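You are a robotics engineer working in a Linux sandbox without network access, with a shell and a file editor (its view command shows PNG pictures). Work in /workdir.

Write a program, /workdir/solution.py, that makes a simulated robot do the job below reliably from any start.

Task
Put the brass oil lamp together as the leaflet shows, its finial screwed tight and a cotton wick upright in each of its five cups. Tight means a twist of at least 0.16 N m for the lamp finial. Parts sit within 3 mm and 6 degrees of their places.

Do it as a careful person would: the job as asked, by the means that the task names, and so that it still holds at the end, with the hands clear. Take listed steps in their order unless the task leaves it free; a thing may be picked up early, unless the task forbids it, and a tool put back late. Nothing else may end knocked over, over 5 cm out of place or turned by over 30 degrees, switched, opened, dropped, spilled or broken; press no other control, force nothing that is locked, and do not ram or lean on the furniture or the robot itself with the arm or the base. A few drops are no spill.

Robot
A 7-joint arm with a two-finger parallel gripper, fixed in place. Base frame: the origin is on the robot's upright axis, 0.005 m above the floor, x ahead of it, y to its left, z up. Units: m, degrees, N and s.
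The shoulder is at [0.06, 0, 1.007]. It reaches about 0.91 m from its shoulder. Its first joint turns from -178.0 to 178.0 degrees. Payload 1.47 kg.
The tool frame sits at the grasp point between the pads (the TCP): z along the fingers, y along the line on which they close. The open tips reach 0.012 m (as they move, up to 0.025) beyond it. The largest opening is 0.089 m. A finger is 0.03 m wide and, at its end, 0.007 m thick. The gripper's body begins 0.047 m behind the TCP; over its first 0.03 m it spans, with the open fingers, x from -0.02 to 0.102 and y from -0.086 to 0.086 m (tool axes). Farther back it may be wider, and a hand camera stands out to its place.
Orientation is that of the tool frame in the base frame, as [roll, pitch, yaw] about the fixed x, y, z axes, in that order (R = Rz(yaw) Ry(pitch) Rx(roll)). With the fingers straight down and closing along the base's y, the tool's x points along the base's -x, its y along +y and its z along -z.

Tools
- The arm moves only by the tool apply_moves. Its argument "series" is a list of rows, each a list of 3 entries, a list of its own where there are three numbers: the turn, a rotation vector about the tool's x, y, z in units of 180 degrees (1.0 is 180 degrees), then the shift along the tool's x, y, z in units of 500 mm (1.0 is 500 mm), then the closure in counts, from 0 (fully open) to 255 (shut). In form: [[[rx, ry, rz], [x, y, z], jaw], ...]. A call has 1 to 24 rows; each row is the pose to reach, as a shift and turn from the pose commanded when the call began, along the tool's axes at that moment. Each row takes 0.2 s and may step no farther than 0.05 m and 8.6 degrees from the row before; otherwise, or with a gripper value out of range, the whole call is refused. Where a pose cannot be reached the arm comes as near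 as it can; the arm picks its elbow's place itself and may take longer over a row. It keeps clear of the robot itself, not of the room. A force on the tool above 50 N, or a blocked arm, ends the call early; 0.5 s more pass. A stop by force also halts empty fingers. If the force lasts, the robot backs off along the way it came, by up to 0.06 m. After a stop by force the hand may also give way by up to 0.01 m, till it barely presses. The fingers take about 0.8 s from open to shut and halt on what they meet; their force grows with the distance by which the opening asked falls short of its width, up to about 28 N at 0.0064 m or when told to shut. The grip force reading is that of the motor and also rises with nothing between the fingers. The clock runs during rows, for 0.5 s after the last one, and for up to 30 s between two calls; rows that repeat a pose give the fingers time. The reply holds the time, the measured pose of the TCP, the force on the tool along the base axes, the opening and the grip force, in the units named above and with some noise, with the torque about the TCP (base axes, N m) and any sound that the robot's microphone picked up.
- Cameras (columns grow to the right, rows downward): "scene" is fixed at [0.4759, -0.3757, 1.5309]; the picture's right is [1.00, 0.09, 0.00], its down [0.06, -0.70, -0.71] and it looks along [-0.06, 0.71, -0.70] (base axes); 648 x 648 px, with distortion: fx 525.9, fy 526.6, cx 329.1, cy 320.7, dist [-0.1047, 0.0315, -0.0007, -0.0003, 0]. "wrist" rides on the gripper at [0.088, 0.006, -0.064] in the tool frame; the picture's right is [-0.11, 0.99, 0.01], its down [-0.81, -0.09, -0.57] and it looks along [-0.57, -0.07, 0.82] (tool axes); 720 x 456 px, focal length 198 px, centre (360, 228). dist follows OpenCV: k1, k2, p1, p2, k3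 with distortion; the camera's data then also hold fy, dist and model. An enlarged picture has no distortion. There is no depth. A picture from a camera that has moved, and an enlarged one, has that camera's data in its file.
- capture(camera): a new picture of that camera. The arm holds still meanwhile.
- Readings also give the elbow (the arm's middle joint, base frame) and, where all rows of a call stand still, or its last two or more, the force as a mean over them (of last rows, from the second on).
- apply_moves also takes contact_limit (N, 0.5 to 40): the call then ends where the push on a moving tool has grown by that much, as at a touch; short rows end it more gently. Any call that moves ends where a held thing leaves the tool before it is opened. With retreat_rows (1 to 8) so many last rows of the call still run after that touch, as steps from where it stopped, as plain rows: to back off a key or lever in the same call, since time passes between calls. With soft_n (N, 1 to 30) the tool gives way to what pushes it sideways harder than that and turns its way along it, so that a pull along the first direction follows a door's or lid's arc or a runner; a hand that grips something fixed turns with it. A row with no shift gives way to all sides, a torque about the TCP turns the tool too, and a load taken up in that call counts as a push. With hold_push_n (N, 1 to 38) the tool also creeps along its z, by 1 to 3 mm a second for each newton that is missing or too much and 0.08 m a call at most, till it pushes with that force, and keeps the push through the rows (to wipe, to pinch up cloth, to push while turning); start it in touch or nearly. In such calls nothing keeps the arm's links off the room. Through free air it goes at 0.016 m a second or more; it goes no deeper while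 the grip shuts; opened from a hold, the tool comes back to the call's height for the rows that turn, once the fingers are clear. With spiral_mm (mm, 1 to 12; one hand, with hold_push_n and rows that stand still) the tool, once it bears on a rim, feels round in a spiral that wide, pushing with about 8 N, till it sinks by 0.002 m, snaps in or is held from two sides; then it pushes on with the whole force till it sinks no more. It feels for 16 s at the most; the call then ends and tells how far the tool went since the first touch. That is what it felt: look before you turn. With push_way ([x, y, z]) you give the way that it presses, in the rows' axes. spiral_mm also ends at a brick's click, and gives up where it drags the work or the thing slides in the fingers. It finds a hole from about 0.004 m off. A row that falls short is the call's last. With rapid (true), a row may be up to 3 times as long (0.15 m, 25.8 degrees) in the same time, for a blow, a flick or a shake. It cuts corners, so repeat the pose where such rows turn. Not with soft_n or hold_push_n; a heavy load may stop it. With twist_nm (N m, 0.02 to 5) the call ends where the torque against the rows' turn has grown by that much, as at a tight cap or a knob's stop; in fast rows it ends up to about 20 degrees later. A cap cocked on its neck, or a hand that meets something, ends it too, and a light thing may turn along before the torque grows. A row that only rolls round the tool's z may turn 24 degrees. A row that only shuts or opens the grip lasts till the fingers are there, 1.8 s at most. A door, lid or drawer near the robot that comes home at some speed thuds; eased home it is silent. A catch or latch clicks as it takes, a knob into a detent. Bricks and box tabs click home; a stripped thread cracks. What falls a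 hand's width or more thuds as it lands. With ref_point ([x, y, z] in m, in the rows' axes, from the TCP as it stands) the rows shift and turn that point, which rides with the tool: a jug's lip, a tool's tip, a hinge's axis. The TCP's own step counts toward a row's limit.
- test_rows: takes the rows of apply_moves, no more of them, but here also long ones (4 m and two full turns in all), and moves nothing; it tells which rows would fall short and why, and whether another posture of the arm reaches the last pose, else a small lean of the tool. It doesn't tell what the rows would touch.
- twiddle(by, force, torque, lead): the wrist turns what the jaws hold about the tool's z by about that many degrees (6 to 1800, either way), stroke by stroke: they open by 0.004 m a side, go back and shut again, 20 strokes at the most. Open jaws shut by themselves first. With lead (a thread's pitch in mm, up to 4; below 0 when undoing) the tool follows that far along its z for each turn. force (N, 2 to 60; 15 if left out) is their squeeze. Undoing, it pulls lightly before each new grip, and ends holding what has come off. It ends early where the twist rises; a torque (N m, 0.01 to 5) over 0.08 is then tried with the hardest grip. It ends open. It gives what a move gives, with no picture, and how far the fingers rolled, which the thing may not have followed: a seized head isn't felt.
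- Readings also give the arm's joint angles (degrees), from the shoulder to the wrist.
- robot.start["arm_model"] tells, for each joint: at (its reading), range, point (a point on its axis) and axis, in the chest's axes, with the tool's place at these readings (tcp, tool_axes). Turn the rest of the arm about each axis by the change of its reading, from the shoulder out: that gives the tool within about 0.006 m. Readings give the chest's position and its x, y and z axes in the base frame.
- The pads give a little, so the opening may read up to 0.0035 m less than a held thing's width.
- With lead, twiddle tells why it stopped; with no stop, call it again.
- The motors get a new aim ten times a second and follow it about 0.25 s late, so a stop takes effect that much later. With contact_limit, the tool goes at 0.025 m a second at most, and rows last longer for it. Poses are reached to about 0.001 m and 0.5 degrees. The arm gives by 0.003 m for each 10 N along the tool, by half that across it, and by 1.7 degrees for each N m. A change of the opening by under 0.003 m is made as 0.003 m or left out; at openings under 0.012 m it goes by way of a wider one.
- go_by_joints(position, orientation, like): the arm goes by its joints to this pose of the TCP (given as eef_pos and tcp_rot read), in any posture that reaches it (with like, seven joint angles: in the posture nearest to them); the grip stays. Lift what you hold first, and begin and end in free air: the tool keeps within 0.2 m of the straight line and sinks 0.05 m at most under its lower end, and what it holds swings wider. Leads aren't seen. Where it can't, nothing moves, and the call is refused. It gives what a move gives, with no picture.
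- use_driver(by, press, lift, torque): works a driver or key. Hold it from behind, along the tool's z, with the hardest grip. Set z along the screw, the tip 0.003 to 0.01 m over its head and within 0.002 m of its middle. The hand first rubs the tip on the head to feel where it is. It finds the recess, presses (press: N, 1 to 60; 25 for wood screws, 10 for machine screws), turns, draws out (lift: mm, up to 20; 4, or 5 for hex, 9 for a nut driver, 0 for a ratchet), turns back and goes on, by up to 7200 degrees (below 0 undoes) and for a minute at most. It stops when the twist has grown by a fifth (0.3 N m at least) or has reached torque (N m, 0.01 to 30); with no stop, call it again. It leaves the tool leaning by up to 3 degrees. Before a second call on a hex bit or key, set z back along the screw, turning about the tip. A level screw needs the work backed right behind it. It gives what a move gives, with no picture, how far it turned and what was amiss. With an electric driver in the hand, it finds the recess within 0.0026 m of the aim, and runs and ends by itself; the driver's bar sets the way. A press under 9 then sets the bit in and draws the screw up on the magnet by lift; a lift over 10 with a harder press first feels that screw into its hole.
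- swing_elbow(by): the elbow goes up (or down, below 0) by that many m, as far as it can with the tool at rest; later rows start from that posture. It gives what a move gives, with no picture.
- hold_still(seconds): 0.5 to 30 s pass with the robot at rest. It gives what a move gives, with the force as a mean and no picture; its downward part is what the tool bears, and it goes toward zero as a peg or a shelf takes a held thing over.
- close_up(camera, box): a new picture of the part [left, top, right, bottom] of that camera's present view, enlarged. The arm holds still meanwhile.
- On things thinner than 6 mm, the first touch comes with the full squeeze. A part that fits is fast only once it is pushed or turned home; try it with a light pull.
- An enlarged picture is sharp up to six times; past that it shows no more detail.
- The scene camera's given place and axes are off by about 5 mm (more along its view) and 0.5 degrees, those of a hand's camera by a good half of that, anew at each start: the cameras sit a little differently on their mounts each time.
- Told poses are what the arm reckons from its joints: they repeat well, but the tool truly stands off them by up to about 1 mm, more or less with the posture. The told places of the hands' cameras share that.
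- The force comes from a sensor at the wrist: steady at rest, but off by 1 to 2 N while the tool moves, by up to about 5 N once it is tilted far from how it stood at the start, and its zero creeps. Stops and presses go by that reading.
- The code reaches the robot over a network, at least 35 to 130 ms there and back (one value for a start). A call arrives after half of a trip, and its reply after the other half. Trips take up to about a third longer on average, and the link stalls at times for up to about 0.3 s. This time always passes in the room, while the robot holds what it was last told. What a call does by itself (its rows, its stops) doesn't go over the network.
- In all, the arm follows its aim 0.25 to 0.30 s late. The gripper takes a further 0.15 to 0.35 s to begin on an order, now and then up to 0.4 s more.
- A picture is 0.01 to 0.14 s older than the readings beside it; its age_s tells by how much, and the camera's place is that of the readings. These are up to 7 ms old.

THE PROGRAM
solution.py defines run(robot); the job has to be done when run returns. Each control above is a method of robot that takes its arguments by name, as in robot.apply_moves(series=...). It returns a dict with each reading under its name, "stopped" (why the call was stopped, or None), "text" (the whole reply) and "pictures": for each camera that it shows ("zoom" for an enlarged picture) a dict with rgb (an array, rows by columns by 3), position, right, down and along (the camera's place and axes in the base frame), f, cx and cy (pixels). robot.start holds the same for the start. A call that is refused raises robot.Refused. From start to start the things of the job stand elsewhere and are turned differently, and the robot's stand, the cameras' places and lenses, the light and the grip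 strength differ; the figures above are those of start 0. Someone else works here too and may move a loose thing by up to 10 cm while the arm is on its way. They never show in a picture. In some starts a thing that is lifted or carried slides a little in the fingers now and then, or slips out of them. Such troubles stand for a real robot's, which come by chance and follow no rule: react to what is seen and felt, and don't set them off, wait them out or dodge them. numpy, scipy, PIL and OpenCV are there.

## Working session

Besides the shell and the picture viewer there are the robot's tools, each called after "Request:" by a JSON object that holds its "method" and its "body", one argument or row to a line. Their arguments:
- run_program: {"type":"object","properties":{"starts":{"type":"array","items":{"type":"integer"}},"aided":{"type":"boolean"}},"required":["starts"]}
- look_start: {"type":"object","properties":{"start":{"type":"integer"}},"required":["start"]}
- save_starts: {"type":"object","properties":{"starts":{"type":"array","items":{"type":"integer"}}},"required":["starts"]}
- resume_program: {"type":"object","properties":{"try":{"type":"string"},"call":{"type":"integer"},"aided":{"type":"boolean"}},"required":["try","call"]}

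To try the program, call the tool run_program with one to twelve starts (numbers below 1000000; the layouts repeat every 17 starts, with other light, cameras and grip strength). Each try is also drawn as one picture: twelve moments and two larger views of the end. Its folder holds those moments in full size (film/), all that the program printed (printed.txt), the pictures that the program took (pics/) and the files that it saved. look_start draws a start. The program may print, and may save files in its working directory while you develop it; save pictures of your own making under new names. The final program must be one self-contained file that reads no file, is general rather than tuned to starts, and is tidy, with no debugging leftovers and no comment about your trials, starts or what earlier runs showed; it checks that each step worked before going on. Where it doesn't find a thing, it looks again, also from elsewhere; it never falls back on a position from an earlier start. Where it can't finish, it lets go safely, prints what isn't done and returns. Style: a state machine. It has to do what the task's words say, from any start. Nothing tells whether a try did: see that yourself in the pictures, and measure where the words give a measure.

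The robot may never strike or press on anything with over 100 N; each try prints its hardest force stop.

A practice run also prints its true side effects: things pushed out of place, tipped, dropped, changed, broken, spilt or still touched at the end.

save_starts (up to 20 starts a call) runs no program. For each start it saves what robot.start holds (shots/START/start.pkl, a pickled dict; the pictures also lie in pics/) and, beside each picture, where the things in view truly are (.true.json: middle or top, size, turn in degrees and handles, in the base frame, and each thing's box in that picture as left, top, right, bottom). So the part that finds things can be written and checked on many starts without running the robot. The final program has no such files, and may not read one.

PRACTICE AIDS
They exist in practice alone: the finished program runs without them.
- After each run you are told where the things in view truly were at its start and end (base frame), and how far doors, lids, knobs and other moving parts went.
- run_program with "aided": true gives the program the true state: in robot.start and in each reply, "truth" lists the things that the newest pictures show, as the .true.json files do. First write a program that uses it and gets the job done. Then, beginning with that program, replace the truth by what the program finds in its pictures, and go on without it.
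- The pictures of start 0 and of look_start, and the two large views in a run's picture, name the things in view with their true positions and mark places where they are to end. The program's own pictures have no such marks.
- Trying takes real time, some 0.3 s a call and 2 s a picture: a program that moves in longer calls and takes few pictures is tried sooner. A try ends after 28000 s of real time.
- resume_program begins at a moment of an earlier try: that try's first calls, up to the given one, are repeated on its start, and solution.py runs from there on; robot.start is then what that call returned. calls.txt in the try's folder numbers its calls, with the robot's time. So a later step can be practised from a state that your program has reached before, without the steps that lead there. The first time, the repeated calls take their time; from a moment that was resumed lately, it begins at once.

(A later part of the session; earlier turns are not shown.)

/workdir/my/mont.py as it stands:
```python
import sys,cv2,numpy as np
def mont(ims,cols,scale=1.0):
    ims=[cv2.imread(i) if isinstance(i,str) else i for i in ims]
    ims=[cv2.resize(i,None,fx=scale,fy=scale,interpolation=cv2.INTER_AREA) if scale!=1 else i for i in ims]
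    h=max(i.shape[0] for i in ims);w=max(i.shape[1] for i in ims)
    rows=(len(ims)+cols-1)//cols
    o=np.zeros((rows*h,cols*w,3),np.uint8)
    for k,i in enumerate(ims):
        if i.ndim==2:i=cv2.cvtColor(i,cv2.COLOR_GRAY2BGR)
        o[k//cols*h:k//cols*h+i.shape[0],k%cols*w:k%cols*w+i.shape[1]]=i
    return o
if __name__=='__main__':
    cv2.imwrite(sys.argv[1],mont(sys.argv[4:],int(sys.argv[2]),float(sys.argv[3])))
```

```bash
cd /workdir && ls -la . src my && cat src/a_head.py src/b_shapes.py
```

```text
.:
total 68
drwxr-xr-x  9 agent agent  4096 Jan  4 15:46 .
drwxr-xr-x 22 root  root   4096 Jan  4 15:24 ..
drwxr-xr-x  2 agent agent  4096 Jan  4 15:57 data
drwxr-xr-x  2 agent agent  4096 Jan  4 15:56 my
drwxr-xr-x  2 agent agent  4096 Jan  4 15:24 pics
drwxr-xr-x 24 agent agent  4096 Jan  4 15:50 runs
drwxr-xr-x 22 agent agent  4096 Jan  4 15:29 shots
-rw-r--r--  1 agent agent 30478 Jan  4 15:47 solution.py
drwxr-xr-x  2 agent agent  4096 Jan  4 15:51 src
drwxr-xr-x  3 agent agent  4096 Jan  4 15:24 start0

my:
total 13704
drwxr-xr-x 2 agent agent    4096 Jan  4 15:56 .
drwxr-xr-x 9 agent agent    4096 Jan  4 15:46 ..
-rw-r--r-- 1 agent agent 1180678 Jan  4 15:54 a.png
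-rw-r--r-- 1 agent agent   24046 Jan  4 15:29 all.txt
-rw-r--r-- 1 agent agent 2328960 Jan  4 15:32 b.png
-rw-r--r-- 1 agent agent    4150 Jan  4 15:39 base.py
-rw-r--r-- 1 agent agent    1001 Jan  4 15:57 cal.py
-rw-r--r-- 1 agent agent    2869 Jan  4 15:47 collect.py
-rw-r--r-- 1 agent agent    1006 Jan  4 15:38 geo.py
-rw-r--r-- 1 agent agent 3625044 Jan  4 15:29 m0.png
-rw-r--r-- 1 agent agent 3431228 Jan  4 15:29 m1.png
-rw-r--r-- 1 agent agent 3387138 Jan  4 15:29 m2.png
-rw-r--r-- 1 agent agent     656 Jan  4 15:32 mont.py
-rw-r--r-- 1 agent agent    1532 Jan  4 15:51 off.py
-rw-r--r-- 1 agent agent    3855 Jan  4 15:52 prof.py
-rw-r--r-- 1 agent agent    1516 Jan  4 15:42 rect.py

src:
total 52
drwxr-xr-x 2 agent agent  4096 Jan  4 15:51 .
drwxr-xr-x 9 agent agent  4096 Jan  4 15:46 ..
-rw-r--r-- 1 agent agent  2734 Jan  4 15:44 a_head.py
-rw-r--r-- 1 agent agent 11001 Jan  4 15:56 b_shapes.py
-rw-r--r-- 1 agent agent  4597 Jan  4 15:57 c_view.py
-rw-r--r-- 1 agent agent  5334 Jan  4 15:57 d_fit.py
-rw-r--r-- 1 agent agent  9499 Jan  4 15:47 e_arm.py
"""Assembles the brass oil lamp: stem parts, oil dish, finial and five wicks.

Every part is a body of revolution, so its pose is measured by fitting its outline to the
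edges in enlarged pictures of the hand camera. Grips are chosen by testing a model of the
hand against all that was seen. A state machine (class Job) takes the parts one by one.
Lengths are in metres and angles in radians unless a name or comment says otherwise.
"""
import itertools
from dataclasses import dataclass, field, replace
from functools import cached_property

import cv2
import numpy as np
from scipy import ndimage
from scipy.optimize import least_squares, linear_sum_assignment
from scipy.spatial.transform import Rotation

MM = 0.001
DEG = np.pi / 180
UP = np.array([0.0, 0.0, 1.0])


# ---------------------------------------------------------------- geometry

def norm(v):
    return np.linalg.norm(v, axis=-1)


def unit(v):
    v = np.asarray(v, float)
    return v / np.maximum(norm(v), 1e-12)[..., None]


def turn(rotation_vector):
    return cv2.Rodrigues(np.asarray(rotation_vector, float))[0]


def turn_vector(matrix):
    return Rotation.from_matrix(matrix).as_rotvec()


def angle_between(a, b):
    return float(np.arccos(np.clip(unit(a) @ unit(b), -1, 1)))


def heading(azimuth):
    return np.array([np.cos(azimuth), np.sin(azimuth), 0.0])


def swing(a, b):
    """The shortest rotation that takes direction a to direction b."""
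    pivot = np.cross(a, b)
    if norm(pivot) < 1e-9:
        pivot = np.cross(a, np.roll(a, 1) + [0.3, 0.5, 0.0])
    return turn(unit(pivot) * angle_between(a, b))


def tool_axes(azimuth, lean):
    """Fingers down, camera toward azimuth; a positive lean then raises the camera."""
    x = heading(azimuth)
    return np.column_stack([x, np.cross(-UP, x), -UP]) @ turn([0, lean, 0])


@dataclass(frozen=True, eq=False)
class Pose:
    p: np.ndarray
    R: np.ndarray = field(default_factory=lambda: np.eye(3))

    def __matmul__(self, other):
        return Pose(self.p + self.R @ other.p, self.R @ other.R)

    def inverse(self):
        return Pose(-self.R.T @ self.p, self.R.T)

    def out(self, points):
        return np.asarray(points) @ self.R.T + self.p

    def into(self, points):
        return (np.asarray(points) - self.p) @ self.R

    def shifted(self, shift):
        return Pose(self.p + shift, self.R)

    def turned(self, matrix, about):
        return Pose(about + matrix @ (self.p - about), matrix @ self.R)

    def at_height(self, z):
        return Pose(np.array([self.p[0], self.p[1], z]), self.R)

    def toward(self, other, share):
        return Pose(self.p + share * (other.p - self.p),
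                    self.R @ turn(share * turn_vector(self.R.T @ other.R)))


# ---------------------------------------------------------------- shapes of the parts and the hand

class Lathe:
    """A body of revolution; its profile is a counter-clockwise list of (radius, height) in mm."""

    def __init__(self, profile, offset=(0, 0, 0)):
        self.offset = np.array(offset, float) * MM
        self.corner = np.array(profile, float) * MM
        step = np.roll(self.corner, -1, 0) - self.corner
        self.length = norm(step)
        self.along = unit(step)
        self.normal = self.along[:, ::-1] * [1, -1]
        before = np.roll(self.along, 1, 0)
        self.bend = np.arctan2(before[:, 0] * self.along[:, 1] - before[:, 1] * self.along[:, 0],
                               (before * self.along).sum(1))

    def _spun(self, profile_points, angles):
        r, z = profile_points.T
        return np.column_stack([r * np.cos(angles), r * np.sin(angles), z])

    @staticmethod
    def _spread(counts):
        """For so many samples on each element: the element's index and the share along it."""
        index = np.repeat(np.arange(len(counts)), counts)
        return index, (np.arange(len(index)) - (np.cumsum(counts) - counts)[index] + 0.5) / counts[index]

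    def edges(self, eye, spacing):
        """Points, tangents and outward normals of the rims and flanks that could show from eye."""
        eye = eye - self.offset
        reach, bearing = np.hypot(eye[0], eye[1]), np.arctan2(eye[1], eye[0])
        swell = self.normal[:, 0] * reach
        level = self.normal[:, 1] * eye[2] - (self.normal * self.corner).sum(1)

        radii = self.corner[:, 0]
        i, share = self._spread(np.maximum(2 * np.pi * radii / spacing, np.minimum(radii * 8 / MM, 28)).astype(int))
        angle = 2 * np.pi * share
        after = swell[i] * np.cos(angle) + level[i]
        before = swell[i - 1] * np.cos(angle) + level[i - 1]
        keep = (((after * before < 0) & (self.bend[i] > 0))
                | ((after > 0) & (before > 0) & (abs(self.bend[i]) > 38 * DEG)))
        i, angle, after, before = i[keep], angle[keep] + bearing, after[keep], before[keep]
        blend = unit(self.normal[i] * abs(before)[:, None] + self.normal[i - 1] * abs(after)[:, None])
        rims = (self._spun(self.corner[i], angle),
                np.column_stack([-np.sin(angle), np.cos(angle), 0 * angle]), self._spun(blend, angle))

        grazed = (swell > abs(level)) * np.round(self.length / spacing).astype(int)
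        i, share = self._spread(grazed)
        angle = np.arccos(-level[i] / swell[i])
        on_flank = self.corner[i] + self.along[i] * (share * self.length[i])[:, None]
        flanks = [tuple(self._spun(v, bearing + side * angle) for v in (on_flank, self.along[i], self.normal[i]))
                  for side in (1, -1)]
        points, tangents, normals = (np.vstack(v) for v in zip(rims, *flanks))
        return points + self.offset, tangents, normals

    def crossings(self, points, rays):
        """Whether each ray meets the body ahead of its point, and whether behind it."""
        p, d = (points - self.offset)[:, :, None], rays[:, :, None]
        nr, nz = self.normal.T
        dd = d[:, 0] ** 2 + d[:, 1] ** 2
        pd = p[:, 0] * d[:, 0] + p[:, 1] * d[:, 1]
        pp = p[:, 0] ** 2 + p[:, 1] ** 2
        k, m = (self.normal * self.corner).sum(1) - nz * p[:, 2], nz * d[:, 2]
        square = nr ** 2 * (pd ** 2 - dd * pp) + 2 * pd * k * m + dd * k ** 2 + pp * m ** 2
        root = nr * np.sqrt(np.maximum(square, 0))
        ahead = behind = False
        for side in (1, -1):
            t = (side * root - nr ** 2 * pd - k * m) / (nr ** 2 * dd - m ** 2 + 1e-15)
            r = np.sqrt(np.maximum(pp + 2 * pd * t + dd * t * t, 0)) - self.corner[:, 0]
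            z = p[:, 2] + t * d[:, 2] - self.corner[:, 1]
            run = r * self.along[:, 0] + z * self.along[:, 1]
            hit = (run >= 0) & (run <= self.length) & (abs(r * nr + z * nz) < 1e-6)
            ahead, behind = ahead | (hit & (t > 0)).any(1), behind | (hit & (t < 0)).any(1)
        return ahead, behind

    def cloud(self, spacing):
        i, share = self._spread(np.floor(self.length / spacing).astype(int))
        rings = np.vstack([self.corner, self.corner[i] + self.along[i] * (share * self.length[i])[:, None]])
        i, share = self._spread(np.ceil(2 * np.pi * rings[:, 0] / spacing).astype(int))
        return self._spun(rings[i], 2 * np.pi * share) + self.offset


@dataclass(eq=False)
class Shape:
    """A kind of part at its nominal size, standing on the origin."""
    name: str
    lathes: list
    bands: tuple = ()          # where the pads may take it: (lowest, highest, diameter) in mm
    lying_tilts: tuple = ()    # degrees from upright at which it may lie at rest
    reversible: bool = False   # alike at both ends
    roughness: float = 0.3 * MM

    @cached_property
    def cloud(self):
        return np.vstack([lathe.cloud(3 * MM) for lathe in self.lathes])

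    @cached_property
    def height(self):
        return self.cloud[:, 2].max()

    @cached_property
    def radius(self):
        return norm(self.cloud[:, :2]).max()

    @cached_property
    def extent(self):
        return norm(self.cloud - UP * self.height / 2).max()


def bored(outside):
    height = outside[-1][1]
    return Lathe([(4.5, 0.8), (5.1, 0), *outside, (5.1, height), (4.5, height - 0.8)])


SEAT_HEIGHT = 31 * MM          # top of the foot's dome
ROD_RADIUS = 4 * MM
CUP_CIRCLE = 56.8 * MM
CUP_FLOOR = 13 * MM
CUP_RIM = 19.5 * MM
CUP_PLACES = np.array([CUP_CIRCLE * heading(k * 72 * DEG) for k in range(5)])

FOOT = Shape("foot", [Lathe([(0, 0), (74, 0), (86.1, 13), (82.7, 15), (72.2, 5), (54, 5), (51, 14.5), (40, 24),
                             (28, 31), (3.9, 31), (3.9, 225.5), (3, 228), (0, 228)])])
BELL = Shape("bell", [bored([(28, 0), (28, 8.6), (21.6, 14), (13.3, 24), (13.3, 34)])],
             ((24, 34, 26.6), (0, 8.6, 56)), (90, 119, 180))
WIDE = Shape("wide collar", [bored([(15.8, 0), (26, 3), (26, 12), (15.8, 15)])], ((3, 12, 52),), (90,), True)
VASE = Shape("vase", [bored([(14, 0), (20, 7.2), (21.8, 16.5), (19.5, 27), (11.2, 43), (11.2, 55)])],
             ((43, 55, 22.4), (13, 20, 43.6)), (107, 180))
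NARROW = Shape("narrow collar", [bored([(11.2, 0), (18, 3), (18, 12), (11.2, 15)])], ((3, 12, 36),), (90,), True)
NECK = Shape("neck", [bored([(14, 0), (14, 4), (9.2, 9), (9.2, 21), (14, 26), (14, 30)])],
             ((0, 30, 28),), (90,), True)
DISH = Shape("oil dish",
             [bored([(22, 0), (38, 6), (47.1, 18.4), (44.8, 20), (36, 10), (16.8, 5), (10, 9.5), (10, 36)])]
             + [Lathe([(0, 8), (9, 8), (13.1, 12), (13.1, 19.5), (10.1, 19.5), (9.7, 13), (0, 13)], place / MM)
                for place in CUP_PLACES], ((16, 36, 20),))
FINIAL = Shape("finial", [Lathe([(0, 14), (4.2, 14), (4.2, 0.8), (5, 0), (10.8, 0), (10.8, 4.2), (14.2, 7.9),
                                 (14.2, 19), (6.7, 23.8), (9.8, 30.5), (9.2, 34.3), (3.7, 43), (0.8, 52), (0, 52)])],
               ((8, 19, 28.5),), (65, 77, 90, 108, 120))
WICK = Shape("wick", [Lathe([(0, 0), (6.2, 0), (7.6, 3.2), (8, 7.4), (7.5, 13.2), (3, 18.2), (1.7, 23), (0.9, 29),
                             (0, 29)])], ((3, 13.2, 15.5),), (75, 95, 115), roughness=0.55 * MM)
STEM = (BELL, WIDE, VASE, NARROW, NECK)


@dataclass(frozen=True, eq=False)
class Thing:
    shape: Shape
    pose: Pose
    scale: float
    support: float = 0.0       # share of its outline that the pictures confirmed

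    @property
    def axis(self):
        return self.pose.R[:, 2]

    @property
    def height(self):
        return self.shape.height * self.scale

    @property
    def extent(self):
        return self.shape.extent * self.scale

    @property
    def middle(self):
        return self.pose.p + self.axis * self.height / 2

    @property
    def top(self):
        return self.pose.p + self.axis * self.height

    @property
    def tilt(self):
        return angle_between(self.axis, UP)

    @cached_property
    def cloud(self):
        return self.pose.out(self.shape.cloud * self.scale)

    def at(self, pose):
        return replace(self, pose=pose)

    def crossings(self, points, rays):
        points, rays = self.pose.into(points) / self.scale, rays @ self.pose.R
        return np.any([lathe.crossings(points, rays) for lathe in self.shape.lathes], 0)

    def edges(self, eye, spacing):
        """Its edges in sight from eye: points, outward directions across the line of sight,
        and which of the points lie on the silhouette."""
        local_eye = self.pose.into(eye) / self.scale
        points, tangents, normals = (np.vstack(v) for v in zip(
            *(lathe.edges(local_eye, spacing) for lathe in self.shape.lathes)))
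        points, normals = self.pose.out(points * self.scale), normals @ self.pose.R.T
        rays = unit(eye - points)
        across = unit(np.cross(tangents @ self.pose.R.T, rays))
        across *= np.where((across * normals).sum(1) < 0, -1, 1)[:, None]
        hidden, backed = self.crossings(points + 0.1 * MM * normals, rays)
        return points[~hidden], across[~hidden], ~backed[~hidden]


FULL_OPENING = 0.0888
PAD_HALF_WIDTH = 15.5 * MM
PAD_LENGTH = 40 * MM


def fingertip(opening):
    """How far the fingertips reach beyond the TCP; the fingers swing on 55 mm links."""
    return np.sqrt(0.055 ** 2 - (opening / 2 - 0.0089) ** 2) - 0.030


class Hand:
    """The hand at a given opening, as boxes in the tool frame; the two pads come first."""

    def __init__(self, opening):
        gap, tip = opening / 2 / MM, fingertip(opening) / MM
        finger = [((-15.5, gap, tip - 41), (15.5, gap + 7, tip)),
                  ((-9, gap + 6, tip - 41), (9, gap + 15, tip - 7)),
                  ((-15, gap, tip - 62), (15, gap + 26, tip - 37)),
                  ((-8, gap + 15, -88), (8, max(gap + 43, 62), tip - 55))]
        spans = [np.array(span) * [1, side, 1] for span in finger for side in (1, -1)]
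        spans += [np.array(span) for span in (((-24, -58, -85), (30, 58, -47)),
                                              ((-38, -58, -190), (38, 58, -85)),
                                              ((-57, -24, -121), (-30, 24, -82)))]
        self.boxes = [(Pose(span.mean(0) * MM), abs(span[1] - span[0]) / 2 * MM) for span in spans]
        slant = turn([0, -33 * DEG, 0])
        self.boxes += [(Pose(np.array([58, 0, -107]) * MM, slant), np.array([30, 8, 6]) * MM),
                       (Pose(np.array([92.5, 0, -82]) * MM, slant), np.array([14, 16, 14]) * MM)]

    def hides(self, points, eye):
        """Which points (tool frame) the fingers or the body hide from eye."""
        hidden = np.zeros(len(points), bool)
        for pose, half in self.boxes[:9]:
            start, ray = pose.into(eye), points - eye + 1e-12
            a, b = (-half - start) / ray, (half - start) / ray
            enter, leave = np.minimum(a, b).max(1), np.maximum(a, b).min(1)
            hidden |= (enter < leave) & (enter < 1) & (leave > 0)
        return hidden
```

```bash
cd /workdir && cat src/c_view.py src/d_fit.py
```

```text
# ---------------------------------------------------------------- pictures

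@dataclass(frozen=True, eq=False)
class View:
    """A picture with its camera; tool and opening are set for the hand camera only."""
    rgb: np.ndarray
    pose: Pose
    focal: np.ndarray
    centre: np.ndarray
    radial: tuple = (0.0, 0.0)
    tool: Pose = None
    opening: float = FULL_OPENING
    valid: np.ndarray = None

    @staticmethod
    def of(picture):
        axes = np.column_stack([picture[k] for k in ("right", "down", "along")])
        pose = Pose(np.array(picture["position"], float), Rotation.from_matrix(axes).as_matrix())
        dist = picture.get("dist")
        return View(np.asarray(picture["rgb"], np.uint8), pose,
                    np.array([picture["f"], picture.get("fy") or picture["f"]], float),
                    np.array([picture["cx"], picture["cy"]], float) - 0.5,
                    (0.0, 0.0) if dist is None else tuple(dist[:2]))

    @property
    def size(self):
        return np.array(self.rgb.shape[1::-1])

    @property
    def lens_matrix(self):
        return np.array([[self.focal[0], 0, self.centre[0]], [0, self.focal[1], self.centre[1]], [0, 0, 1]])

    def _stretch(self, flat):
        r2 = np.minimum((flat ** 2).sum(-1, keepdims=True), 1.5)
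        return 1 + self.radial[0] * r2 + self.radial[1] * r2 ** 2

    def project(self, points):
        local = self.pose.into(points)
        flat = local[..., :2] / np.maximum(local[..., 2:], 1e-4)
        return flat * self._stretch(flat) * self.focal + self.centre

    def rays(self, pixels):
        flat = seen = (np.asarray(pixels, float) - self.centre) / self.focal
        for _ in range(6):
            flat = seen / self._stretch(flat)
        return unit(np.concatenate([flat, np.ones_like(flat[..., :1])], -1)) @ self.pose.R.T

    def on_level(self, pixels, z):
        rays = self.rays(pixels)
        return self.pose.p + rays * (z - self.pose.p[2]) / np.minimum(rays[..., 2:], -1e-3)

    def shows(self, points):
        pixels = self.project(points)
        inside = ((pixels > 2) & (pixels < self.size - 3)).all(1)
        if self.valid is not None:
            inside &= sample(self.valid, pixels[None])[0] > 254
        if self.tool is not None:
            inside &= ~Hand(self.opening).hides(self.tool.into(points), self.tool.into(self.pose.p))
        return inside

    def facing(self, point, radius, pixel):
        """The part round a point as a camera aimed at it would see it, with pixels of that size there."""
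        sight = point - self.pose.p
        axes = swing(self.pose.R[:, 2], unit(sight)) @ self.pose.R
        side = 2 * int(radius / pixel) + 1
        focal, centre = np.full(2, norm(sight) / pixel), np.full(2, side // 2, float)
        flat = (np.dstack(np.meshgrid(np.arange(side), np.arange(side))) - centre) / focal
        source = self.project(np.dstack([flat, np.ones((side, side))]) @ axes.T + self.pose.p)
        shrink = norm(source[side // 2, side // 2 + 1] - source[side // 2, side // 2])
        rgb = cv2.GaussianBlur(self.rgb, (0, 0), 0.4 * min(shrink, 10)) if shrink > 1.3 else self.rgb
        whole = np.full(self.rgb.shape[:2], 255, np.uint8) if self.valid is None else self.valid
        valid = cv2.erode(sample(whole, source, cv2.BORDER_CONSTANT), np.ones((5, 5), np.uint8))
        return replace(self, rgb=sample(rgb, source), pose=Pose(self.pose.p, axes), focal=focal, centre=centre,
                       radial=(0.0, 0.0), valid=valid)

    @cached_property
    def gradients(self):
        """Slopes of brightness and of two colour contrasts along columns and rows, in units of their noise."""
        r, g, b = cv2.split(np.log(cv2.GaussianBlur(self.rgb.astype(np.float32), (0, 0), 1.0) + 25))
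        channels = cv2.merge([(r + g + b) / 3, (r + g) / 2 - b, r - g])
        gx, gy = (cv2.Sobel(channels, cv2.CV_32F, *order, scale=1 / 8) for order in ((1, 0), (0, 1)))
        slopes = np.hypot(gx, gy)
        slopes = slopes[self.valid > 0] if self.valid is not None and self.valid.any() else slopes.reshape(-1, 3)
        noise = np.median(slopes[::3], 0) + np.float32(0.0012)
        return gx / noise, gy / noise


def sample(image, pixels, border=cv2.BORDER_REPLICATE):
    pixels = np.clip(pixels, -1e4, 1e4).astype(np.float32)
    if pixels.size == 0:
        return np.zeros(pixels.shape[:2] + image.shape[2:], image.dtype)
    return cv2.remap(image, pixels[..., 0], pixels[..., 1], cv2.INTER_LINEAR, borderMode=border)


def disc(diameter):
    return cv2.getStructuringElement(cv2.MORPH_ELLIPSE, (diameter, diameter))


# ---------------------------------------------------------------- fitting outlines to pictures

def edge_evidence(view, pixels, normals):
    """How strong the picture's edge is across each normal, and the same as a share from 0 to 1."""
    gx, gy = (sample(g, pixels) for g in view.gradients)
    nx, ny = normals[:, None, None, 0], normals[:, None, None, 1]
    strength = norm(gx * nx + gy * ny)
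    aligned = np.maximum(strength - 1.5 * norm(gy * nx - gx * ny), 0) ** 2
    return strength, aligned / (aligned + 9)


def measure_edges(thing, view, reach, hidden_by=()):
    """Outline points, their outward directions, how far out the picture's edge lies, and how sure that is."""
    spacing = max(1.0 * MM, thing.shape.radius / 25)
    points, across, outer = thing.edges(view.pose.p, spacing)
    shown = view.shows(points)
    for other in hidden_by:
        shown &= ~other.crossings(points, unit(view.pose.p - points))[0]
    points, across, outer = points[shown], across[shown], outer[shown]
    step = 0.7 * norm(thing.middle - view.pose.p) / view.focal[0]
    count = int(1.8 * reach / step) + 3
    offsets = np.arange(-count, count + 1) * step
    pixels = view.project(points[:, None] + across[:, None] * offsets[:, None])
    strength, share = edge_evidence(view, pixels, unit(pixels[:, -1] - pixels[:, 0]))
    left, middle, right = strength[:, :-2], strength[:, 1:-1], strength[:, 2:]
    peaks = ((middle > left) & (middle >= right)) * share[:, 1:-1]
    rank = peaks * middle ** 0.3 * np.exp(-0.5 * (offsets[1:-1] / reach) ** 2)
    best = np.arange(len(points)), rank.argmax(1)
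    curve = np.minimum(left[best] - 2 * middle[best] + right[best], -1e-6)
    found = offsets[1:-1][best[1]] + step * np.clip(0.5 * (left[best] - right[best]) / curve, -1, 1)
    return points, across, found, peaks[best], np.where(outer, 1.0, 0.5)


def robust_step(jacobian, found, weight, reach, leeway, drift):
    """The change of the unknowns that best explains the found offsets, outliers aside."""
    step = np.zeros(len(leeway))
    for _ in range(5):
        trust = weight / (1 + ((found - jacobian @ step) / (0.4 * reach)) ** 2) ** 2 / (1.5 * MM) ** 2
        step = np.linalg.solve((jacobian.T * trust) @ jacobian + np.diag(leeway ** -2.0),
                               jacobian.T @ (trust * found) - drift / leeway ** 2)
    return step


def pose_jacobian(thing, points, across):
    arm = points - thing.middle
    return np.column_stack([across, np.cross(arm, across), (arm * across).sum(1)])


def stepped(thing, step):
    pose = thing.pose.turned(turn(step[3:6]), thing.middle).shifted(step[:3] - thing.axis * thing.height / 2 * step[6])
    return replace(thing, pose=pose, scale=thing.scale * (1 + step[6]))


def fit(thing, views, reach=2.5 * MM, shift=20 * MM, tilt=30 * DEG, size=1e-6, hidden_by=()):
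    """Moves a thing onto its edges; shift, tilt and size say how far it may plausibly be off."""
    leeway = np.concatenate([np.broadcast_to(shift, 3), np.broadcast_to(tilt, 3), [size]]) + 1e-7
    drift, finest = np.zeros(7), thing.shape.roughness
    for reach in np.geomspace(reach, 2 * finest, 5).tolist() + [2 * finest]:
        points, across, found, sure, worth = (np.concatenate(v) for v in zip(
            *(measure_edges(thing, view, reach, hidden_by) for view in views)))
        if len(points) < 15:
            return replace(thing, support=0.0)
        jacobian = pose_jacobian(thing, points, across)
        step = robust_step(jacobian, found, sure * worth, reach, leeway, drift)
        thing, drift = stepped(thing, step), drift + step
    agreed = sure * np.exp(-0.5 * ((found - jacobian @ step) / finest) ** 2)
    return replace(thing, support=float(np.average(agreed, weights=worth)))


def fit_mount(sightings):
    """From one thing, fitted apart in several views, finds its place and size together with the
    error in the hand camera's told place. sightings holds (thing, view) pairs."""
    thing, error = sightings[0][0], Pose(np.zeros(3))
    thing = thing.at(Pose(thing.pose.p))
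    marks = []
    for seen, view in sightings:
        points, across, found, sure, worth = measure_edges(seen, view, 0.6 * MM)
        weight = sure * worth * np.exp(-0.5 * (found / (0.4 * MM)) ** 2)
        on_thing = Pose(seen.pose.p, swing(UP, seen.axis)).into(points) / seen.scale
        marks.append((view, on_thing, view.pose.into(points + across * found[:, None]),
                      across @ view.pose.R, weight))
    leeway = np.array([0.1, 0.1, 0.1, 1e-5, 1e-5, 1e-5, 0.1] + [3 * MM] * 3 + [0.3 * DEG] * 3)
    drift = np.zeros(len(leeway))
    for _ in range(3):
        blocks = []
        for view, on_thing, in_camera, across, weight in marks:
            camera, points = view.pose @ error, thing.pose.out(on_thing * thing.scale)
            across = across @ camera.R.T
            jacobian = np.hstack([pose_jacobian(thing, points, across), -across @ camera.R,
                                  -np.cross(points - camera.p, across) @ camera.R])
            blocks.append((jacobian, ((camera.out(in_camera) - points) * across).sum(1), weight))
        step = robust_step(*(np.concatenate(v) for v in zip(*blocks)), 1.0, leeway, drift)
        thing, error, drift = stepped(thing, step), error @ Pose(step[7:10], turn(step[10:])), drift + step
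    return thing, error
```

```bash
cd /workdir && cat src/e_arm.py my/off.py my/collect.py my/cal.py
```

```text
# ---------------------------------------------------------------- the arm

class Setback(Exception):
    """A step did not work out; the job looks again and retries."""


def pose_of(reading):
    return Pose(np.array(reading["eef_pos"], float),
                Rotation.from_euler("xyz", reading["tcp_rot"], degrees=True).as_matrix())


class Kinematics:
    """The arm's model, solved with the elbow kept up."""

    def __init__(self, start):
        model, chest = start["arm_model"], np.array(start["chest position"])
        self.zero, self.limits = np.radians(model["at"]), np.radians(model["range"])
        self.points, self.axes = np.array(model["point"]) + chest, unit(model["axis"])
        self.tool = Pose(np.array(model["tcp"]) + chest, pose_of(start).R)
        self.shoulder = self.points[0]

    def bearing(self, point):
        return np.arctan2(point[1] - self.shoulder[1], point[0] - self.shoulder[0])

    def reach(self, point):
        return norm((point - self.shoulder)[..., :2])

    def forward(self, joints):
        """The tool's pose, and a point and the axis of each joint."""
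        R, shift, points, axes = np.eye(3), np.zeros(3), [], []
        for point, axis, angle in zip(self.points, self.axes, joints - self.zero):
            points.append(R @ point + shift)
            axes.append(R @ axis)
            R = R @ turn(axis * angle)
            shift = points[-1] - R @ point
        return Pose(shift, R) @ self.tool, np.array(points), np.array(axes)

    def solve(self, goal, joints):
        """Joint angles near the given ones that reach goal, or None."""
        joints, free = joints.copy(), np.array([1, 1, 0, 1, 1, 1, 1.0])
        for _ in range(40):
            tool, points, axes = self.forward(joints)
            error = np.concatenate([goal.p - tool.p, 0.3 * cv2.Rodrigues(goal.R @ tool.R.T)[0].ravel()])
            if norm(error) < 0.3 * MM:
                return joints
            jacobian = np.hstack([np.cross(axes, tool.p - points), 0.3 * axes]).T * free
            damping = (1e-5 + 0.05 * error @ error) * np.eye(6)
            step = jacobian.T @ np.linalg.solve(jacobian @ jacobian.T + damping, error)
            joints += step * min(1, 0.6 / abs(step).max())
            joints[:6] = np.clip(joints[:6], self.limits[:6, 0] + 4 * DEG, self.limits[:6, 1] - 4 * DEG)
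        return None

    def postures(self, goal):
        """The different sets of joint angles that reach goal, the most relaxed first."""
        found = []
        for roll, bend in ((0, 60), (80, 50), (-80, 50), (0, -40)):
            seed = np.radians([0, 15, 0, 100, roll, bend, 0])
            seed[0] = self.bearing(goal.p - 0.25 * goal.R[:, 2])
            x = self.forward(seed)[0].R.T @ goal.R[:, 0]
            seed[6] = np.arctan2(x[1], x[0])
            joints = self.solve(goal, seed)
            if joints is not None:
                joints[6] = (joints[6] + np.pi) % (2 * np.pi) - np.pi
                if self.allows(joints) and all(abs(joints - other).max() > 5 * DEG for other in found):
                    found.append(joints)
        return sorted(found, key=self.strain)

    @staticmethod
    def allows(joints):
        return abs(joints[6]) < 165 * DEG and abs(joints[4]) < 160 * DEG and 30 * DEG < joints[3] < 168 * DEG

    @staticmethod
    def strain(joints):
        """Grows as the wrist nears its limits or the arm is stretched out or folded up."""
        degrees = np.degrees(joints)
        return ((degrees[4] / 130) ** 4 + (degrees[6] / 130) ** 4 + (max(0, 55 - degrees[3]) / 25) ** 2
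                + (max(0, degrees[3] - 145) / 15) ** 2 + (max(0, 25 - degrees[5]) / 50) ** 0.5)


class Arm:
    """Moves the robot to poses in the base frame and takes pictures."""

    def __init__(self, robot):
        self.robot, self.reading = robot, robot.start
        self.model = Kinematics(robot.start)
        self.aim, self.jaw = self.pose, 0
        self.lens = View.of(robot.start["pictures"]["wrist"])
        self.told_mount = self.pose.inverse() @ self.lens.pose
        self.mount_error = Pose(np.zeros(3))

    @property
    def pose(self):
        return pose_of(self.reading)

    @property
    def joints(self):
        return np.radians(self.reading["joint angles"])

    @property
    def opening(self):
        return self.reading["opening"]

    @property
    def mount(self):
        return self.told_mount @ self.mount_error

    def call(self, control, **arguments):
        try:
            reply = getattr(self.robot, control)(**arguments)
        except self.robot.Refused as refusal:
            raise Setback(f"{control} was refused: {refusal}") from refusal
        if "eef_pos" in reply:
            self.reading = {**self.reading, **reply}
        return reply

    def rows(self, poses):
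        steps = [self.aim.inverse() @ pose for pose in poses]
        return [[(turn_vector(step.R) / np.pi).tolist(), (step.p / 0.5).tolist(), self.jaw] for step in steps]

    def follow(self, poses, **options):
        """Runs through the poses, one a row. Returns False if a touch ended the move."""
        for first in range(0, len(poses), 24):
            batch = poses[first:first + 24]
            reply = self.call("apply_moves", series=self.rows(batch), **options)
            short = "out of reach" in reply["text"]
            self.aim = self.pose if reply["stopped"] or short or "hold_push_n" in options else batch[-1]
            if reply["stopped"]:
                return False
            if short:
                raise Setback("a pose is out of reach")
        return True

    def line(self, goal, speed):
        count = max(norm(goal.p - self.aim.p) / (0.2 * speed), norm(turn_vector(self.aim.R.T @ goal.R)) / (7 * DEG))
        count = int(count) + 1
        return [self.aim.toward(goal, (k + 1) / count) for k in range(count)]

    def move(self, goal, speed=0.18):
        if not self.follow(self.line(goal, speed) + [goal]):
            raise Setback("the arm met something")

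    def feel(self, goal, force, speed=0.025):
        """Moves slowly toward goal; returns False if it touched something first."""
        return self.follow(self.line(goal, speed), contact_limit=force)

    def swing_to(self, goal, joints):
        reply = self.call("go_by_joints", position=goal.p.tolist(), like=np.degrees(joints).tolist(),
                          orientation=Rotation.from_matrix(goal.R).as_euler("xyz", degrees=True).tolist())
        self.aim = self.pose if reply["stopped"] else goal
        if reply["stopped"]:
            raise Setback("the arm met something")

    def set_opening(self, opening):
        self.jaw = int(np.clip(round(255 * (1 - opening / FULL_OPENING)), 0, 255))
        self.follow([self.aim])

    def rest(self):
        """Waits for a moment; returns the mean force on the tool."""
        reply = self.call("hold_still", seconds=0.5)
        return np.array(reply.get("mean force", reply["contact_force"]))

    def hand_view(self, picture):
        view = View.of(picture)
        return replace(view, pose=view.pose @ self.mount_error, tool=view.pose @ self.told_mount.inverse(),
                       opening=self.opening)

    def wide_view(self):
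        return self.hand_view(self.call("capture", camera="wrist")["pictures"]["wrist"])

    def enlarged(self, middle, zoom):
        half = self.lens.size / 2 / zoom
        middle = np.clip(middle, half, self.lens.size - half)
        box = np.concatenate([middle - half, middle + half]).round().astype(int).tolist()
        return self.hand_view(self.call("close_up", camera="wrist", box=box)["pictures"]["zoom"])

    def photograph(self, points, margin, least_zoom=1.3):
        """An enlarged hand picture of the points and a margin round them, pieced together if need be."""
        lens = replace(self.lens, pose=self.pose @ self.mount)
        around = unit([step for step in itertools.product((-1, 0, 1), repeat=3) if any(step)])
        pixels = lens.project((np.reshape(points, (-1, 1, 3)) + margin * around).reshape(-1, 3))
        low, high = np.clip([pixels.min(0), pixels.max(0)], 0, lens.size)
        span = np.maximum(high - low, 1)
        counts = np.ceil(span * least_zoom / lens.size).astype(int)
        zoom = min(6, 0.95 * (counts * lens.size / span).min())
        tiles = [self.enlarged(low + span * np.add(cell, 0.5) / counts, zoom) for cell in np.ndindex(*counts)]
        if len(tiles) == 1:
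            return tiles[0]
        width, height = (span * zoom).astype(int)
        whole = replace(tiles[0], rgb=np.zeros((height, width, 3), np.uint8), valid=np.zeros((height, width), np.uint8),
                        focal=lens.focal * zoom, centre=(lens.centre - low) * zoom)
        for tile in tiles:
            warp = whole.lens_matrix @ whole.pose.R.T @ tile.pose.R @ np.linalg.inv(tile.lens_matrix)
            covered = cv2.warpPerspective(np.full(tile.rgb.shape[:2], 255, np.uint8), warp, (width, height)) == 255
            whole.rgb[covered] = cv2.warpPerspective(tile.rgb, warp, (width, height))[covered]
            whole.valid[covered] = 255
        return whole

    def viewpoint(self, eye, target, azimuth=None):
        """The tool's pose that puts the camera at eye with the target clear of the fingers."""
        azimuth = self.model.bearing(eye) if azimuth is None else azimuth
        sight = target - eye
        R = tool_axes(azimuth, 17 * DEG + np.arctan2(sight @ heading(azimuth), -sight[2]))
        return Pose(eye - R @ self.mount.p, R)


import sys,os,glob,pickle,time
sys.path.insert(0,'/workdir/my')
from mont import mont
for _f in sorted(glob.glob('/workdir/src/*.py')): exec(compile(open(_f).read(),_f,'exec'))
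np.set_printoptions(precision=2,suppress=True,linewidth=170)
def mkview(d): return View(cv2.imdecode(d['png'],1),Pose(*d['pose']),d['focal'],d['centre'],tool=Pose(*d['tool']),opening=d['opening'])
def load(s):
    D=pickle.load(open(f'/workdir/data/{s}.pkl','rb'));V={}
    for tag,d in D['views']: V.setdefault(tag,[]).append(mkview(d))
    D['V']=V;D['s']=D['truth'][0]['size'][2]/.228;D['table']=D['truth'][0]['foot_top_z'][0];return D
def shape_of(n):
    for k,s in (('foot',FOOT),('bell',BELL),('wide',WIDE),('vase',VASE),('narrow',NARROW),('neck',NECK),('dish',DISH),('finial',FINIAL),('cotton',WICK)):
        if k in n: return s
def true_thing(t,s):
    sh=shape_of(t['name']);R=turn(UP*t['yaw']*DEG)@turn([0,-t['tilt']*DEG,0])
    if sh is DISH:
        R=R@turn(UP*90*DEG);return Thing(sh,Pose(np.array(t['centre'])-R[:,2]*sh.height*s/2-R[:,0]*.0054*s,R),s)
    return Thing(sh,Pose(np.array(t['centre'])-R[:,2]*sh.height*s/2,R),s)
def draw(v,things,k=1,txt=None,sp=1.5):
    im=cv2.resize(v.rgb[...,::-1],None,fx=k,fy=k)
    for t in things:
        P,A,o=t.edges(v.pose.p,sp*MM);ok=v.shows(P)
        for u,oo in zip(v.project(P[ok]),o[ok]): cv2.circle(im,tuple(np.round(((u+.5)*k-.5)*8).astype(int)),5,(255,0,0) if oo else (255,0,255),-1,cv2.LINE_AA,3)
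    if txt is not None: cv2.putText(im,str(txt),(3,14),0,.45,(0,0,255),1)
    return im
import pickle,time
def run(robot):
    log=open('log.txt','w')
    arm=Arm(robot);T=robot.start['truth'];K=arm.model;out=[];allT={}
    foot=[t for t in T if 'foot' in t['name']][0];F=np.r_[foot['centre'][:2],foot['foot_top_z'][0]];tip=np.r_[F[:2],foot['foot_top_z'][1]]
    def go(pose):
        q=K.postures(pose)
        if not q: print('noik',pose.p,file=log);return False
        try: arm.swing_to(pose,q[0])
        except Setback as e: print(e,file=log);return False
        a=arm.pose;arm.rest();b=arm.pose
        print('go',np.degrees(q[0]).round(),arm.reading['joint angles'],((a.p-pose.p)*1000).round(1),((b.p-pose.p)*1000).round(1),file=log);return True
    def shot(tag,pts,m,z=1.3):
        b=arm.pose
        v=arm.photograph(pts,m,z) if m<1 else arm.wide_view()
        for t in arm.reading.get('truth',[]):
            if 'wick' not in t['name'] or 'board' in t['name']: allT[t['name']]=t
        out.append((tag,dict(png=cv2.imencode('.png',v.rgb)[1],pose=(v.pose.p,v.pose.R),focal=v.focal,centre=v.centre,tool=(v.tool.p,v.tool.R),opening=v.opening)))
        print(tag,((v.tool.p-b.p)*1000).round(1),file=log)
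    arm.move(arm.pose.at_height(1.12))
    b=K.bearing(F);rad=heading(b);tan=heading(b+np.pi/2)
    ring=np.array([F+.09*heading(a) for a in np.arange(8)*np.pi/4]+[tip])
    for eye,az in ((F+UP*.46-rad*.06,b),(F+UP*.36+tan*.2,b+np.pi/2),(F+UP*.36-tan*.2,b-np.pi/2),(F+UP*.42+tan*.16,b-np.pi/2)):
        if go(arm.viewpoint(eye,F+UP*.1,az)):
            shot('foot',ring[:8],.02);shot('tip',tip-UP*.015,.03)
    for side in (0,):
        c=F+rad*.04
        if go(arm.viewpoint(c+UP*.56-.03*heading(b+side*38*DEG),c)):
            shot('wide',c,1.);shot('leaf',[F+rad*a+tan*bb+UP*h for a,h in((.14,0),(.42,.27)) for bb in(-.3,.3)],.01,2.4);arm.rest();shot('mid',F,.2)
            if 0: shot('tile%d'%side,[c+dr*heading(b+side*38*DEG)+dd*heading(b+side*38*DEG) for dd in (-.18,.18)],.01)
    L=F+rad*.25+UP*.12
    for side in():
        if go(arm.viewpoint(F+UP*.42-rad*.02+side*.12*tan,L)): shot('leaf',L,.25)
    for grp in (['bell','collar','vase','neck','finial'],['dish','cotton']):
        G=[(i,t) for i,t in enumerate(T) if any(n in t['name'] for n in grp)]
        c=np.mean([t['centre'] for i,t in G],0);bb=K.bearing(c)
        for side in (1,-1):
            eye=K.shoulder*[1,1,0]+np.clip(K.reach(c),.42,.6)*heading(bb)+side*.14*heading(bb+np.pi/2)+UP*(F[2]+.42)
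            if go(arm.viewpoint(eye,c)):
                shot('pano',[c+.27*heading(a) for a in np.arange(12)*np.pi/6],.01,3.)
                for i,t in G: shot(i,np.array(t['centre']),.09 if 'dish' in t['name'] else .055)
    pickle.dump(dict(views=out,truth=T,more=allT,scene=robot.start['pictures']['scene'],mount=(arm.told_mount.p,arm.told_mount.R)),open('o.pkl','wb'))
    print(arm.reading['text'],list(robot.capture(camera='wrist')),file=log);log.close()
exec(open('my/off.py').read())
C={}
for s in range(0,18):
    D=load(s);M=Pose(*D['mount']);t=true_thing(D['truth'][0],D['s']);S=[]
    for V in list(zip(D['V']['foot'],D['V']['tip']))+[D['V']['mid']]:
        u=fit(fit(t,V,6*MM,tilt=.001),V,1.5*MM,tilt=.01);S+=[(u,v) for v in V]
    f,err=fit_mount(S);E=[];sup=[];C[s]=(err.p,err.R,f.pose.p,f.scale)
    for i,tt in enumerate(D['truth']):
        sh=shape_of(tt['name'])
        if sh not in STEM+(DISH,) or tt['tilt']: continue
        u=true_thing(tt,f.scale);V=[replace(v,pose=v.pose@err).facing(u.middle,u.extent+.01,.3*MM) for v in D['V'][i]]
        w=fit(u,V);E.append(w.pose.p-u.pose.p);sup.append(w.support)
    tcp=M.inverse().p
    print(s,min(u.support for u,v in S).__round__(2),err.p*1000,turn_vector(err.R)*1000,'foot',(f.pose.p-t.pose.p)*1000,round(f.scale/D['s']*100,2),'parts',np.mean(E[:-1],0)*1000,(np.std(E[:-1],0)*1000).max().round(1),'dish',(E[-1]*1000).round(1),np.min(sup).round(2))
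pickle.dump(C,open('data/cal.pkl','wb'))
```

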